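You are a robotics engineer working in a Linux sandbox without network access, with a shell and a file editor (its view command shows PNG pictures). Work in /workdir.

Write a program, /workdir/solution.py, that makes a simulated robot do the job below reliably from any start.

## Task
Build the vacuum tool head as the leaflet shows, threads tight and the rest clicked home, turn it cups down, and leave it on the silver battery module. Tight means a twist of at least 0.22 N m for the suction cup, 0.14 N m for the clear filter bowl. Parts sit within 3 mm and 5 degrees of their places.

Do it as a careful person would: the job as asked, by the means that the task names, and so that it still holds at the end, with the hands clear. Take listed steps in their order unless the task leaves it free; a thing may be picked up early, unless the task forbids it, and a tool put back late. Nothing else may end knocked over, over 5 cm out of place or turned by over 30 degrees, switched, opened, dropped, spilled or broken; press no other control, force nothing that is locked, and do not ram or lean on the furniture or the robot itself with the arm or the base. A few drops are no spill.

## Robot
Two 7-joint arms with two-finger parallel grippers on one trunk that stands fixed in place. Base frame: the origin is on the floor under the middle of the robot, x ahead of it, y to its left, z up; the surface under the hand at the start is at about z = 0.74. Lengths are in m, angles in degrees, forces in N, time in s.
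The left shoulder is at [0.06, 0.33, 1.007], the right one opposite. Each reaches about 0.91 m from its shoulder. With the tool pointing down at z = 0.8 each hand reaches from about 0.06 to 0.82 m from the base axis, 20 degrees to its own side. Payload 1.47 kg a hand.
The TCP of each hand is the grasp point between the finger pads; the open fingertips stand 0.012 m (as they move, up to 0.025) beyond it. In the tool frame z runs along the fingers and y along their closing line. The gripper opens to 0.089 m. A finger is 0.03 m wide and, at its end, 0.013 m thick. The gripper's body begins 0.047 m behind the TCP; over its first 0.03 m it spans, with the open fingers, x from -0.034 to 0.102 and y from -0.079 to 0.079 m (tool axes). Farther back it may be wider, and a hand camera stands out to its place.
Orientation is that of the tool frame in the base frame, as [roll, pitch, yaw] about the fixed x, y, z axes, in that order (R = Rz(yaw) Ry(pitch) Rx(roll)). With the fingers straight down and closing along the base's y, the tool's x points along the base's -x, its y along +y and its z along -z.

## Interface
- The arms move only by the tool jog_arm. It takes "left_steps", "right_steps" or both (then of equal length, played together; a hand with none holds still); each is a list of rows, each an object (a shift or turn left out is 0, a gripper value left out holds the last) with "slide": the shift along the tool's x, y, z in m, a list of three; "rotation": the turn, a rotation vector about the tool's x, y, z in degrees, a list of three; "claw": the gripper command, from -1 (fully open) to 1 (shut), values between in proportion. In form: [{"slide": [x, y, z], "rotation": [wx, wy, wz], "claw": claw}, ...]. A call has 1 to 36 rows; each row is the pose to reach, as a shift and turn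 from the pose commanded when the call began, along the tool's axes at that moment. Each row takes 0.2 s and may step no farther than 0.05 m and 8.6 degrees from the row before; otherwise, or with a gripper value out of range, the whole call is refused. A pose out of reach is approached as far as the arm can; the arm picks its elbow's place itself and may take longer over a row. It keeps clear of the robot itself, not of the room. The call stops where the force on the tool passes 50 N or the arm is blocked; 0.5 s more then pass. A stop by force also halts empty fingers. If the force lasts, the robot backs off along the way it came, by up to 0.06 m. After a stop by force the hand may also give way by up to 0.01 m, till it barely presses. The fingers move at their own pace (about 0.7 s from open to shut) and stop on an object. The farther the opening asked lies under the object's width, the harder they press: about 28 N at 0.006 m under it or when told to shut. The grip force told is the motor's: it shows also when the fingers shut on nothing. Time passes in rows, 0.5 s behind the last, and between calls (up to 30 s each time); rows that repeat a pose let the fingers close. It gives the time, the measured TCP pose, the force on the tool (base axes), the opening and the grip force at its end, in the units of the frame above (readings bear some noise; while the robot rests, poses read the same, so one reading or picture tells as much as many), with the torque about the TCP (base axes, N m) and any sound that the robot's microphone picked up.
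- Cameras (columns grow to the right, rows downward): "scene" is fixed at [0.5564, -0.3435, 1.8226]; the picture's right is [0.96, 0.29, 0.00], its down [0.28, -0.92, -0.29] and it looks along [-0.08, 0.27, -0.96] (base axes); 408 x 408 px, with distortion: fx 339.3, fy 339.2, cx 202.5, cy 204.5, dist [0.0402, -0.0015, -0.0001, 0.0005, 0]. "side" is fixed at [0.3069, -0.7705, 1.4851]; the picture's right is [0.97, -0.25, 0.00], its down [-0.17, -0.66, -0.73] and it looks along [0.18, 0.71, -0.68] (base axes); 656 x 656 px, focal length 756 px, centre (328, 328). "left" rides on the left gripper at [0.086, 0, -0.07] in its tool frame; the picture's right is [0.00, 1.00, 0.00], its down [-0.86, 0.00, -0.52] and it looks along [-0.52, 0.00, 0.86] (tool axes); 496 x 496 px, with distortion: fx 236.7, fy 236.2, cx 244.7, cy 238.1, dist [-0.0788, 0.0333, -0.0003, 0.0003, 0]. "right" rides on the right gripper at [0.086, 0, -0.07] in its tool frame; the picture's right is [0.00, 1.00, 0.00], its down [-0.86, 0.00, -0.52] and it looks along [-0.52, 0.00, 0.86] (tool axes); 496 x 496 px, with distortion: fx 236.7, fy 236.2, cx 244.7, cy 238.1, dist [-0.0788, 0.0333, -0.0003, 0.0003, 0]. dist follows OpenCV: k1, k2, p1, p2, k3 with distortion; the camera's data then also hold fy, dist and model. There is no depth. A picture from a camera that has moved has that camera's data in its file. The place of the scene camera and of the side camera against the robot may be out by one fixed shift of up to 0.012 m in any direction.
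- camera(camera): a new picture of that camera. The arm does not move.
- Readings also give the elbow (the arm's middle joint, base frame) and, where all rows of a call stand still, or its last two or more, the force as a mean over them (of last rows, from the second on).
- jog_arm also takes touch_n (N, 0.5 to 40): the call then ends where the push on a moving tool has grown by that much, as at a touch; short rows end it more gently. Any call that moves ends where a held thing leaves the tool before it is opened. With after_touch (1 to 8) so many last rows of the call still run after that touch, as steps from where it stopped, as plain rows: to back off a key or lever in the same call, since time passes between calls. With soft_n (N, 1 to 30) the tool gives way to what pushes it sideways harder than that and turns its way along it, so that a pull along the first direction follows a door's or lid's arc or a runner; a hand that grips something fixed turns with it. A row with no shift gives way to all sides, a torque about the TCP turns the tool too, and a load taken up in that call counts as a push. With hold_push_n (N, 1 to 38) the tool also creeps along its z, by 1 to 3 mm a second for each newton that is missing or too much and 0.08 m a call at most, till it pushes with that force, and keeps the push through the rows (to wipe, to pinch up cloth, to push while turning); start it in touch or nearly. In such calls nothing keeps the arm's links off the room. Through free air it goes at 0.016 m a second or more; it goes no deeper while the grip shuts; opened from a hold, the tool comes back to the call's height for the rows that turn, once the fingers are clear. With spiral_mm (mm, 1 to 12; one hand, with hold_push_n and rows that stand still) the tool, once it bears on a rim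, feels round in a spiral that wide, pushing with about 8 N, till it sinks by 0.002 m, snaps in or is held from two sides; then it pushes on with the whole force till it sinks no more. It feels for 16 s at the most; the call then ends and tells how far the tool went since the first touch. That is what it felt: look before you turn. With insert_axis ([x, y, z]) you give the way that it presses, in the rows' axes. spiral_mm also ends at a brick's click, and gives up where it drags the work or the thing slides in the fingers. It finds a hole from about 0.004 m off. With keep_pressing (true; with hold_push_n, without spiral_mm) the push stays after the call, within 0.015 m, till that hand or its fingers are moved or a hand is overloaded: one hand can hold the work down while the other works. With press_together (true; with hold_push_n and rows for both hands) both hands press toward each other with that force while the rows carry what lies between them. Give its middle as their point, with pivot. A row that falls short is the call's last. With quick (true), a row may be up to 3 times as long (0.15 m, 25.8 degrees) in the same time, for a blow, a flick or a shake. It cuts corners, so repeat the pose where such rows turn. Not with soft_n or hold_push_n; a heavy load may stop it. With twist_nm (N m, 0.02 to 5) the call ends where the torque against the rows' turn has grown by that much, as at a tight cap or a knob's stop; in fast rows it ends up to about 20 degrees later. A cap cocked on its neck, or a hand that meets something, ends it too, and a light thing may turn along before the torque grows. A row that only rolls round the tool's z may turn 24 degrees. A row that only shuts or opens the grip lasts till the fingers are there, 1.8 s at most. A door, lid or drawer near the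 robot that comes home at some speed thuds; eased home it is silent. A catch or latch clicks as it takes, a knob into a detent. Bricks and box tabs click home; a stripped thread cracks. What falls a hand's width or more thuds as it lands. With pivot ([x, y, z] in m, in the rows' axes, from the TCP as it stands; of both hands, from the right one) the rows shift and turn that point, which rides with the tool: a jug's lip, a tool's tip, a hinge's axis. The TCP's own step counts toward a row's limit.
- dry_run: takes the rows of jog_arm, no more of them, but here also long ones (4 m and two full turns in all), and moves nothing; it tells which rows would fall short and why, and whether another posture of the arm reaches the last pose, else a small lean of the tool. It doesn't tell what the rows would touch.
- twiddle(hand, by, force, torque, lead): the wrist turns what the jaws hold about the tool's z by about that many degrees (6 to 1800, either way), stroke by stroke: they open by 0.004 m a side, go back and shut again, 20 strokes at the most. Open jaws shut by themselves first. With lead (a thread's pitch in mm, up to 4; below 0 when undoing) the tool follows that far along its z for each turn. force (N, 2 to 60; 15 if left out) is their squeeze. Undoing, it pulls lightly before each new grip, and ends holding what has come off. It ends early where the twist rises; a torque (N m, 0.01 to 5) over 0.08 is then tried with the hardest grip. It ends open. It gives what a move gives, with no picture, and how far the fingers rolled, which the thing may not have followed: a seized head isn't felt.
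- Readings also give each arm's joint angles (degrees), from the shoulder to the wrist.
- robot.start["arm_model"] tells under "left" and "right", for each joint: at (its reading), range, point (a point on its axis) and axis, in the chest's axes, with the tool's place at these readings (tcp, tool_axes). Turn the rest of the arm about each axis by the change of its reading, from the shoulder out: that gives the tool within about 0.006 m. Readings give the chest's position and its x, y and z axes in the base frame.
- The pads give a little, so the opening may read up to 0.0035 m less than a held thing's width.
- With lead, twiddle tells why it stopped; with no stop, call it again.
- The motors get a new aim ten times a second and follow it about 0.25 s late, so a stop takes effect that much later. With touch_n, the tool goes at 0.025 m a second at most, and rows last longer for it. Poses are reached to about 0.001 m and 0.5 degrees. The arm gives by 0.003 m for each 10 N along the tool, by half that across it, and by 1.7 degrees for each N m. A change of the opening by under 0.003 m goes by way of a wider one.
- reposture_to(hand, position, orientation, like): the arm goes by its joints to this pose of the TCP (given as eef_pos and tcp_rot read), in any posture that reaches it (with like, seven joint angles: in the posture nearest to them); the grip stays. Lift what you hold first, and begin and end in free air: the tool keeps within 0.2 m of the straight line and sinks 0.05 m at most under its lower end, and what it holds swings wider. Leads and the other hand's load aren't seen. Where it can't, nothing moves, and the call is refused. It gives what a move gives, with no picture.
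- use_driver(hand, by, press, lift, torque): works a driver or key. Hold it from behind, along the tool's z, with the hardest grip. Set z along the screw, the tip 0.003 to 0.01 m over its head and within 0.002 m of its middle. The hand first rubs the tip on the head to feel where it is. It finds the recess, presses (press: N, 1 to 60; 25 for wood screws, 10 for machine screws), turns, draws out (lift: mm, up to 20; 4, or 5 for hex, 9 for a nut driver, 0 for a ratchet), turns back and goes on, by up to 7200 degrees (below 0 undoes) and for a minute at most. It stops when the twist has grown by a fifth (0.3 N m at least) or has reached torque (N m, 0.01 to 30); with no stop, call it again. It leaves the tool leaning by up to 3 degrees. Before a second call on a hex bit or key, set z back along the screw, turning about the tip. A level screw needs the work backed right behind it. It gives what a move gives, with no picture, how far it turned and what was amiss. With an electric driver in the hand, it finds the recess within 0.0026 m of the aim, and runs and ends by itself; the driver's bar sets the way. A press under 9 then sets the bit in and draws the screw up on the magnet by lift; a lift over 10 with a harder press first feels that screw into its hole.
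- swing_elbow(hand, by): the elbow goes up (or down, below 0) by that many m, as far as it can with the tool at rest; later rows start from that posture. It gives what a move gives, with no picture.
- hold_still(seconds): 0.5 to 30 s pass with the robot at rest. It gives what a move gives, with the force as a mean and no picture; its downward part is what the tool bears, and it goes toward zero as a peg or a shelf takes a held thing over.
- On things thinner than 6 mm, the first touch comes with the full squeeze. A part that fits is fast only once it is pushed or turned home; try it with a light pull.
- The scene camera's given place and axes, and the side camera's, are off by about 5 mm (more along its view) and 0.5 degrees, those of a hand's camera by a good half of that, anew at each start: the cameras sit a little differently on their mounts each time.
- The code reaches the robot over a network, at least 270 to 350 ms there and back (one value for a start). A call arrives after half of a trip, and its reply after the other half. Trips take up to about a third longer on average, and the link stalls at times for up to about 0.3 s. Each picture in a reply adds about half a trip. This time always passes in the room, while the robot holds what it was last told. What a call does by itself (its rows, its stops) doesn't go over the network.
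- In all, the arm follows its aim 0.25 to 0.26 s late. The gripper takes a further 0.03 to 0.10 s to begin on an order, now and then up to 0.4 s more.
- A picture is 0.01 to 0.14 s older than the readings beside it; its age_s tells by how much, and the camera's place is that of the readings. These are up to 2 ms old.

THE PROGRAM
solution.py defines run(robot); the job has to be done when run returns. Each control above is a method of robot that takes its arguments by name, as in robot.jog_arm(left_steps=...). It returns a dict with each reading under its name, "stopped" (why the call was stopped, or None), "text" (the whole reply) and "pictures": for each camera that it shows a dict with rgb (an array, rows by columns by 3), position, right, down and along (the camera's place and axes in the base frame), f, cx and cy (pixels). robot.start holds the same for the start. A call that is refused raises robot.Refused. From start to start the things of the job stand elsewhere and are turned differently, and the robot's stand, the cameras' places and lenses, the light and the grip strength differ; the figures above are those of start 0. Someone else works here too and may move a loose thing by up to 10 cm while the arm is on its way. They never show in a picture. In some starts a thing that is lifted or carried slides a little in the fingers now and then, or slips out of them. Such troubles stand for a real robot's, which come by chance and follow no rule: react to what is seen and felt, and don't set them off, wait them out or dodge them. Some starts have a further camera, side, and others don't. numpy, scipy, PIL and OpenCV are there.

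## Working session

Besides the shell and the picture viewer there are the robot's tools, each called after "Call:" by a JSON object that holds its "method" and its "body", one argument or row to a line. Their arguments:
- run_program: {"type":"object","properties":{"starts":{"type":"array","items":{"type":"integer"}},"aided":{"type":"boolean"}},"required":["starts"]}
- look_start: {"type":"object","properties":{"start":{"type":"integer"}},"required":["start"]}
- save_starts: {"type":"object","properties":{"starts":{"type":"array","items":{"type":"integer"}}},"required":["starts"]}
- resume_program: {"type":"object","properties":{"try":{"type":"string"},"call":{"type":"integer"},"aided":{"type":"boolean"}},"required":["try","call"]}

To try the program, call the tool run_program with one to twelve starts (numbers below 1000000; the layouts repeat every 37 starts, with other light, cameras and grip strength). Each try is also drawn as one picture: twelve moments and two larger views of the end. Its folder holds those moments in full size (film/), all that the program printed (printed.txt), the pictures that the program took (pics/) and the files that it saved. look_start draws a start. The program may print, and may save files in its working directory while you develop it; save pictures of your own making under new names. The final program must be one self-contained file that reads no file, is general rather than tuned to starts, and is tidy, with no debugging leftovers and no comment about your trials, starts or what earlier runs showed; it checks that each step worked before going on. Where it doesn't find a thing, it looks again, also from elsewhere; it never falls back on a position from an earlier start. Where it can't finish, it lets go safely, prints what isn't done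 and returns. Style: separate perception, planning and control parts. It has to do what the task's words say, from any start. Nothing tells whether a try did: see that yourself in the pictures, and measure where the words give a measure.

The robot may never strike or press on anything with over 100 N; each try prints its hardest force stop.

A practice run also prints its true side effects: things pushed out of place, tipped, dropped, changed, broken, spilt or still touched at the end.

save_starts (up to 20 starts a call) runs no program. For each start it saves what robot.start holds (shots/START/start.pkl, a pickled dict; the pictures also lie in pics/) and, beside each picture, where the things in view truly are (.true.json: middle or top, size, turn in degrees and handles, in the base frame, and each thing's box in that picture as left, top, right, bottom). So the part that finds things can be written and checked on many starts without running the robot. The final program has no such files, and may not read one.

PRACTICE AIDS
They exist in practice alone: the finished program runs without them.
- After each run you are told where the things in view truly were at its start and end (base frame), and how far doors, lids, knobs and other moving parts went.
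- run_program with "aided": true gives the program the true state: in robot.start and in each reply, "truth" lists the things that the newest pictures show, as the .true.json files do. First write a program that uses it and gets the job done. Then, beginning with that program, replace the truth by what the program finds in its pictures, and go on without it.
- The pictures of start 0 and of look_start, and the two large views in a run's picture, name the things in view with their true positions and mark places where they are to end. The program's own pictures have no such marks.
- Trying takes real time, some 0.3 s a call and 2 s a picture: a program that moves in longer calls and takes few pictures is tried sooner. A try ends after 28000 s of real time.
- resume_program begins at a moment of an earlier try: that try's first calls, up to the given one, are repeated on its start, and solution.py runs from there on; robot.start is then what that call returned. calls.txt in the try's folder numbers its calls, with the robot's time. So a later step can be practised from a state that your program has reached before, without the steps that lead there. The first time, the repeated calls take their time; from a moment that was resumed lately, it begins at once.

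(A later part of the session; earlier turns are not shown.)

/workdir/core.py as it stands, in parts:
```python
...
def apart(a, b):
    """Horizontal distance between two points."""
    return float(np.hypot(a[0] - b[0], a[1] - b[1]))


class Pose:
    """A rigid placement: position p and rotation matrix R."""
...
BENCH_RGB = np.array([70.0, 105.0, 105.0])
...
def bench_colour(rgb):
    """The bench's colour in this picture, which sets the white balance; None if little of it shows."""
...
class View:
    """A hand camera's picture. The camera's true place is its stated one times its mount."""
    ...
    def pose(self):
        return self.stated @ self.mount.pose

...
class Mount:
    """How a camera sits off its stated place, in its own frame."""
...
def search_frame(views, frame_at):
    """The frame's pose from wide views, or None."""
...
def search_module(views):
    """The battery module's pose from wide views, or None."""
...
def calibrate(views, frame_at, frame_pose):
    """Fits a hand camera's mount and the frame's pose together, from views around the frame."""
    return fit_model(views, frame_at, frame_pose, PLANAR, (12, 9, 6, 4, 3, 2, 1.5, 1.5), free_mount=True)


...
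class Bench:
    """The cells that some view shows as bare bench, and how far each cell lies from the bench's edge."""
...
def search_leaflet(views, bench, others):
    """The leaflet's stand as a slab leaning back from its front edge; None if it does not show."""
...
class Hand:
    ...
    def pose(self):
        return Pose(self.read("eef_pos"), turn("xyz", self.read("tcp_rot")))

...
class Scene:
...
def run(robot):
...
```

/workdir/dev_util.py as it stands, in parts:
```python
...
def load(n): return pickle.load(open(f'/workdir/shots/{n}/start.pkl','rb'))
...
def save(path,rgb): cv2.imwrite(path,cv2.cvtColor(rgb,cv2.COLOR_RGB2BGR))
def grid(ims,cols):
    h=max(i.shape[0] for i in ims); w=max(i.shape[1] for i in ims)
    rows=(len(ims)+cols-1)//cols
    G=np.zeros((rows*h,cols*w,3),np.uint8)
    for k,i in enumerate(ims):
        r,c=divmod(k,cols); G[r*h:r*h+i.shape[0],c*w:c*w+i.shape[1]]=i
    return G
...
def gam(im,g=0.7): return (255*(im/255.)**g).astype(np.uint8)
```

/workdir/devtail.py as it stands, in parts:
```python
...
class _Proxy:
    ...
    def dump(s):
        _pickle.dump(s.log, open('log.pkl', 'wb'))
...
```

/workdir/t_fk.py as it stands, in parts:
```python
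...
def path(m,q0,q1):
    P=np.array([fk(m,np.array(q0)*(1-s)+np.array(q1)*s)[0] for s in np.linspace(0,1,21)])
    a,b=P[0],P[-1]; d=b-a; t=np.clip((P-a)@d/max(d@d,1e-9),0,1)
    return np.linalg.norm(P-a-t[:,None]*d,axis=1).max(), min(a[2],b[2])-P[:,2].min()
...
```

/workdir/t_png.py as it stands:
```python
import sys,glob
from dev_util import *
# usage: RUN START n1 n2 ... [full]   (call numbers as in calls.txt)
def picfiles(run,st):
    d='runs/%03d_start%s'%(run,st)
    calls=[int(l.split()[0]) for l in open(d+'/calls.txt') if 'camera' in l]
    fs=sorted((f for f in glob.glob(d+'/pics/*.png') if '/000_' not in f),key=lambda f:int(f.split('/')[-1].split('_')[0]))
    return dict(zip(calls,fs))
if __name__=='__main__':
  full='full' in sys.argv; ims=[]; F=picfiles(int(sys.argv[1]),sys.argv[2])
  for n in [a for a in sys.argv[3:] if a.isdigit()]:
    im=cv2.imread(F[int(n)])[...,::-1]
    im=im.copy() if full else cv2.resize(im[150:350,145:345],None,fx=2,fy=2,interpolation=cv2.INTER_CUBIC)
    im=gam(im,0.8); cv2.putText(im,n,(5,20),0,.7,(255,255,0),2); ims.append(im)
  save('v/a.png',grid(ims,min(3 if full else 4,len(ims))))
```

View /workdir/v/a.png

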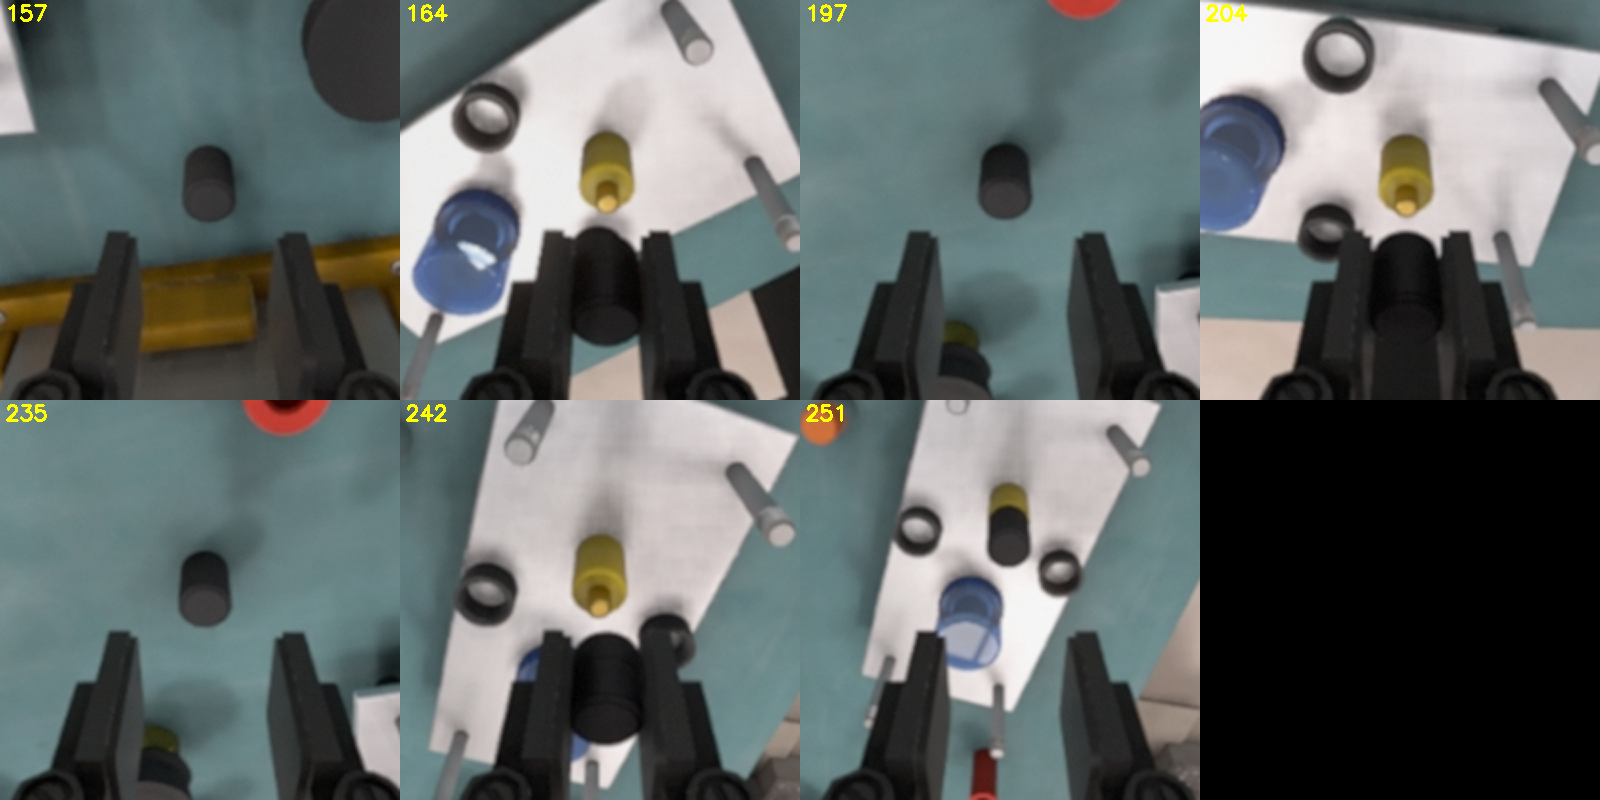

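```bash
cd /workdir && export OMP_NUM_THREADS=1 OPENBLAS_NUM_THREADS=1; grep camera runs/028_start123/calls.txt | tail -36 | awk '{printf "%s ",$1}'; echo; grep -h "# touched" runs/026_start*/trace.txt | head -5; cat > dsp.py <<'EOF'
"""Views from the pics folder of an unaided run."""
import json,pickle,os
import core
from core import *
from t_png import picfiles
from dev_util import *
np.set_printoptions(precision=2, suppress=True, linewidth=200)
def picture(f):
    p=json.load(open(f[:-3]+'json')); p['rgb']=cv2.imread(f)[...,::-1].copy(); return p
class Run:
    def __init__(s,run,st):
        s.F=picfiles(run,st); s.M={'left':Mount(),'right':Mount()}; s.calls=list(s.F)
        f='runs/%03d_start%s/scene.pkl'%(run,st); s.scene=sc=Scene()
        wide=[s.view(n) for n in s.calls[:5]]
        if not os.path.exists(f):
            frame=search_frame(wide,sc.assembly_at)
            for h,ns in (('left',s.calls[5:8]),('right',s.calls[8:11])):
                far=min((v for v in wide if v.mount is s.M[h]),key=lambda v:apart(v.pose.p,frame.p))
                frame=calibrate([s.view(n) for n in ns]+[far],sc.assembly_at,frame).pose
            pickle.dump([(p.p,p.R) for p in (s.M['left'].pose,s.M['right'].pose,frame,search_module(wide))],open(f,'wb'))
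        s.M['left'].pose,s.M['right'].pose,sc.frame,sc.module=[Pose(*x) for x in pickle.load(open(f,'rb'))]
        sc.bench=Bench(wide); sc.leaflet=search_leaflet(wide,sc.bench.bare,sc.fixtures)
    def view(s,n,opening=0.089):
        p=picture(s.F[n]); b=bench_colour(p['rgb'])
        return View(p,s.M['left' if 'left' in s.F[n] else 'right'],BENCH_RGB if b is None else b,opening)
PAL=np.array([[255,0,255],[70,105,105],[0,0,0],[128,128,128],[255,255,255],[200,200,255],[255,0,0],[255,140,0],[255,255,0],[0,0,255],[0,80,0]],np.uint8)
EOF
cat > t_x.py <<'EOF'
from dsp import *
r=Run(28,123); ns=r.calls[-11:]; ims=[]
for n in ns[:]:
    v=r.view(n); ims.append(gam(np.clip(v.image,0,255).astype(np.uint8),0.8))
save('v/a.png',grid(ims,4))
EOF
python t_x.py
```

```text
618 624 687 695 697 699 707 716 732 734 736 739 741 743 747 749 752 755 757 760 762 764 767 769 771 775 777 780 782 784 787 789 791 794 796 798 
   # touched True [-0.11 -0.08 -6.59]
   # touched True [-0.77 -0.17 -7.95]
   # touched True [-0.35  0.02 -5.61]
   # touched True [-0.21  0.12 -6.84]
   # touched True [ 0.1   0.18 -7.97]
```

View /workdir/v/a.png

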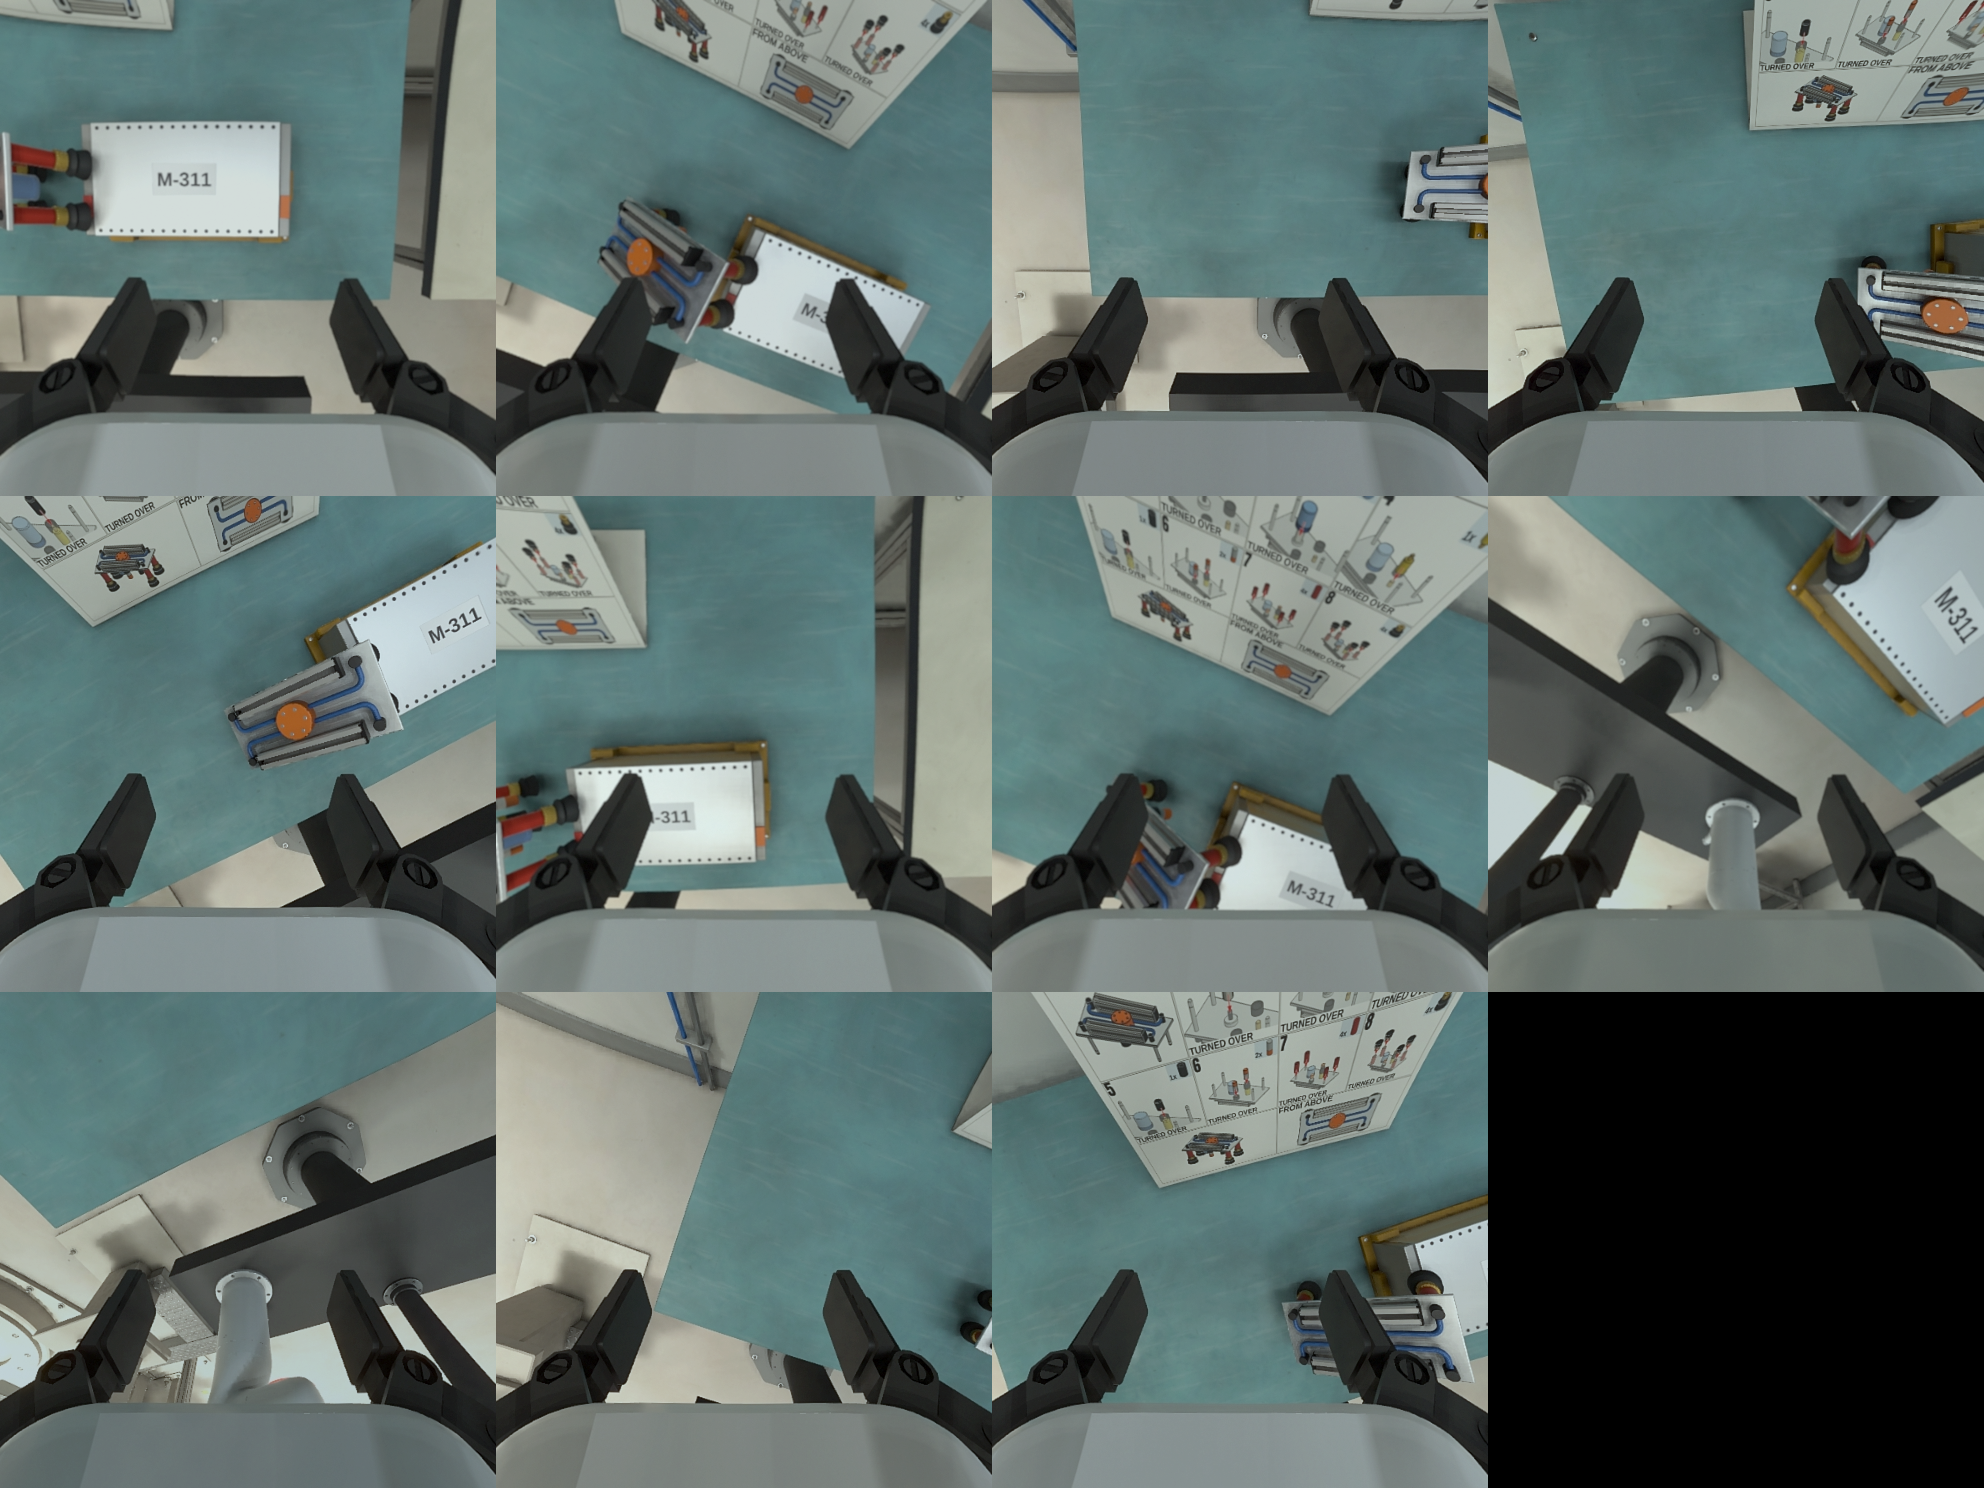

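```bash
cd /workdir && ls && cmp solution.py core8.py && wc -l src/*.py solution.py
```

```text
__pycache__
_dev.py
_e.py
build.sh
colstat.py
core.py
core3.py
core4.py
core5.py
core6.py
core7.py
core8.py
dev_util.py
devtail.py
ds.py
dsp.py
e1.py
e10.py
e10_body.py
e10_main.py
e11.py
e12.py
e2.py
e3.py
e4.py
e5.py
e6.py
e7.py
e8.py
e9.py
ed.py
exp_head.py
fitgeo.py
fitparts.py
geo.py
layouts.py
lib0.py
lint.py
mk.sh
old_ctx3
old_ctx4
p.py
p1.py
p2.py
pics
prof.py
replay.py
runs
shots
solution.py
src
start0
t_56.py
t_chroma.py
t_close.py
t_f.py
t_fall.py
t_fk.py
t_geo.py
t_hand.py
t_hover.py
t_hover2.py
t_j.py
t_lab.py
t_mod.py
t_mod2.py
t_mod3.py
t_n.py
t_pics.py
t_plan.py
t_plate.py
t_png.py
t_rep.py
t_stat.py
t_survey.py
t_x.py
v
x.npy
   204 src/a_geometry.py
   120 src/b_models.py
   549 src/c_perception.py
   293 src/d_planning.py
   307 src/e_control.py
   174 src/f_scene.py
   623 src/g_job.py
  2237 solution.py
  4507 total
```

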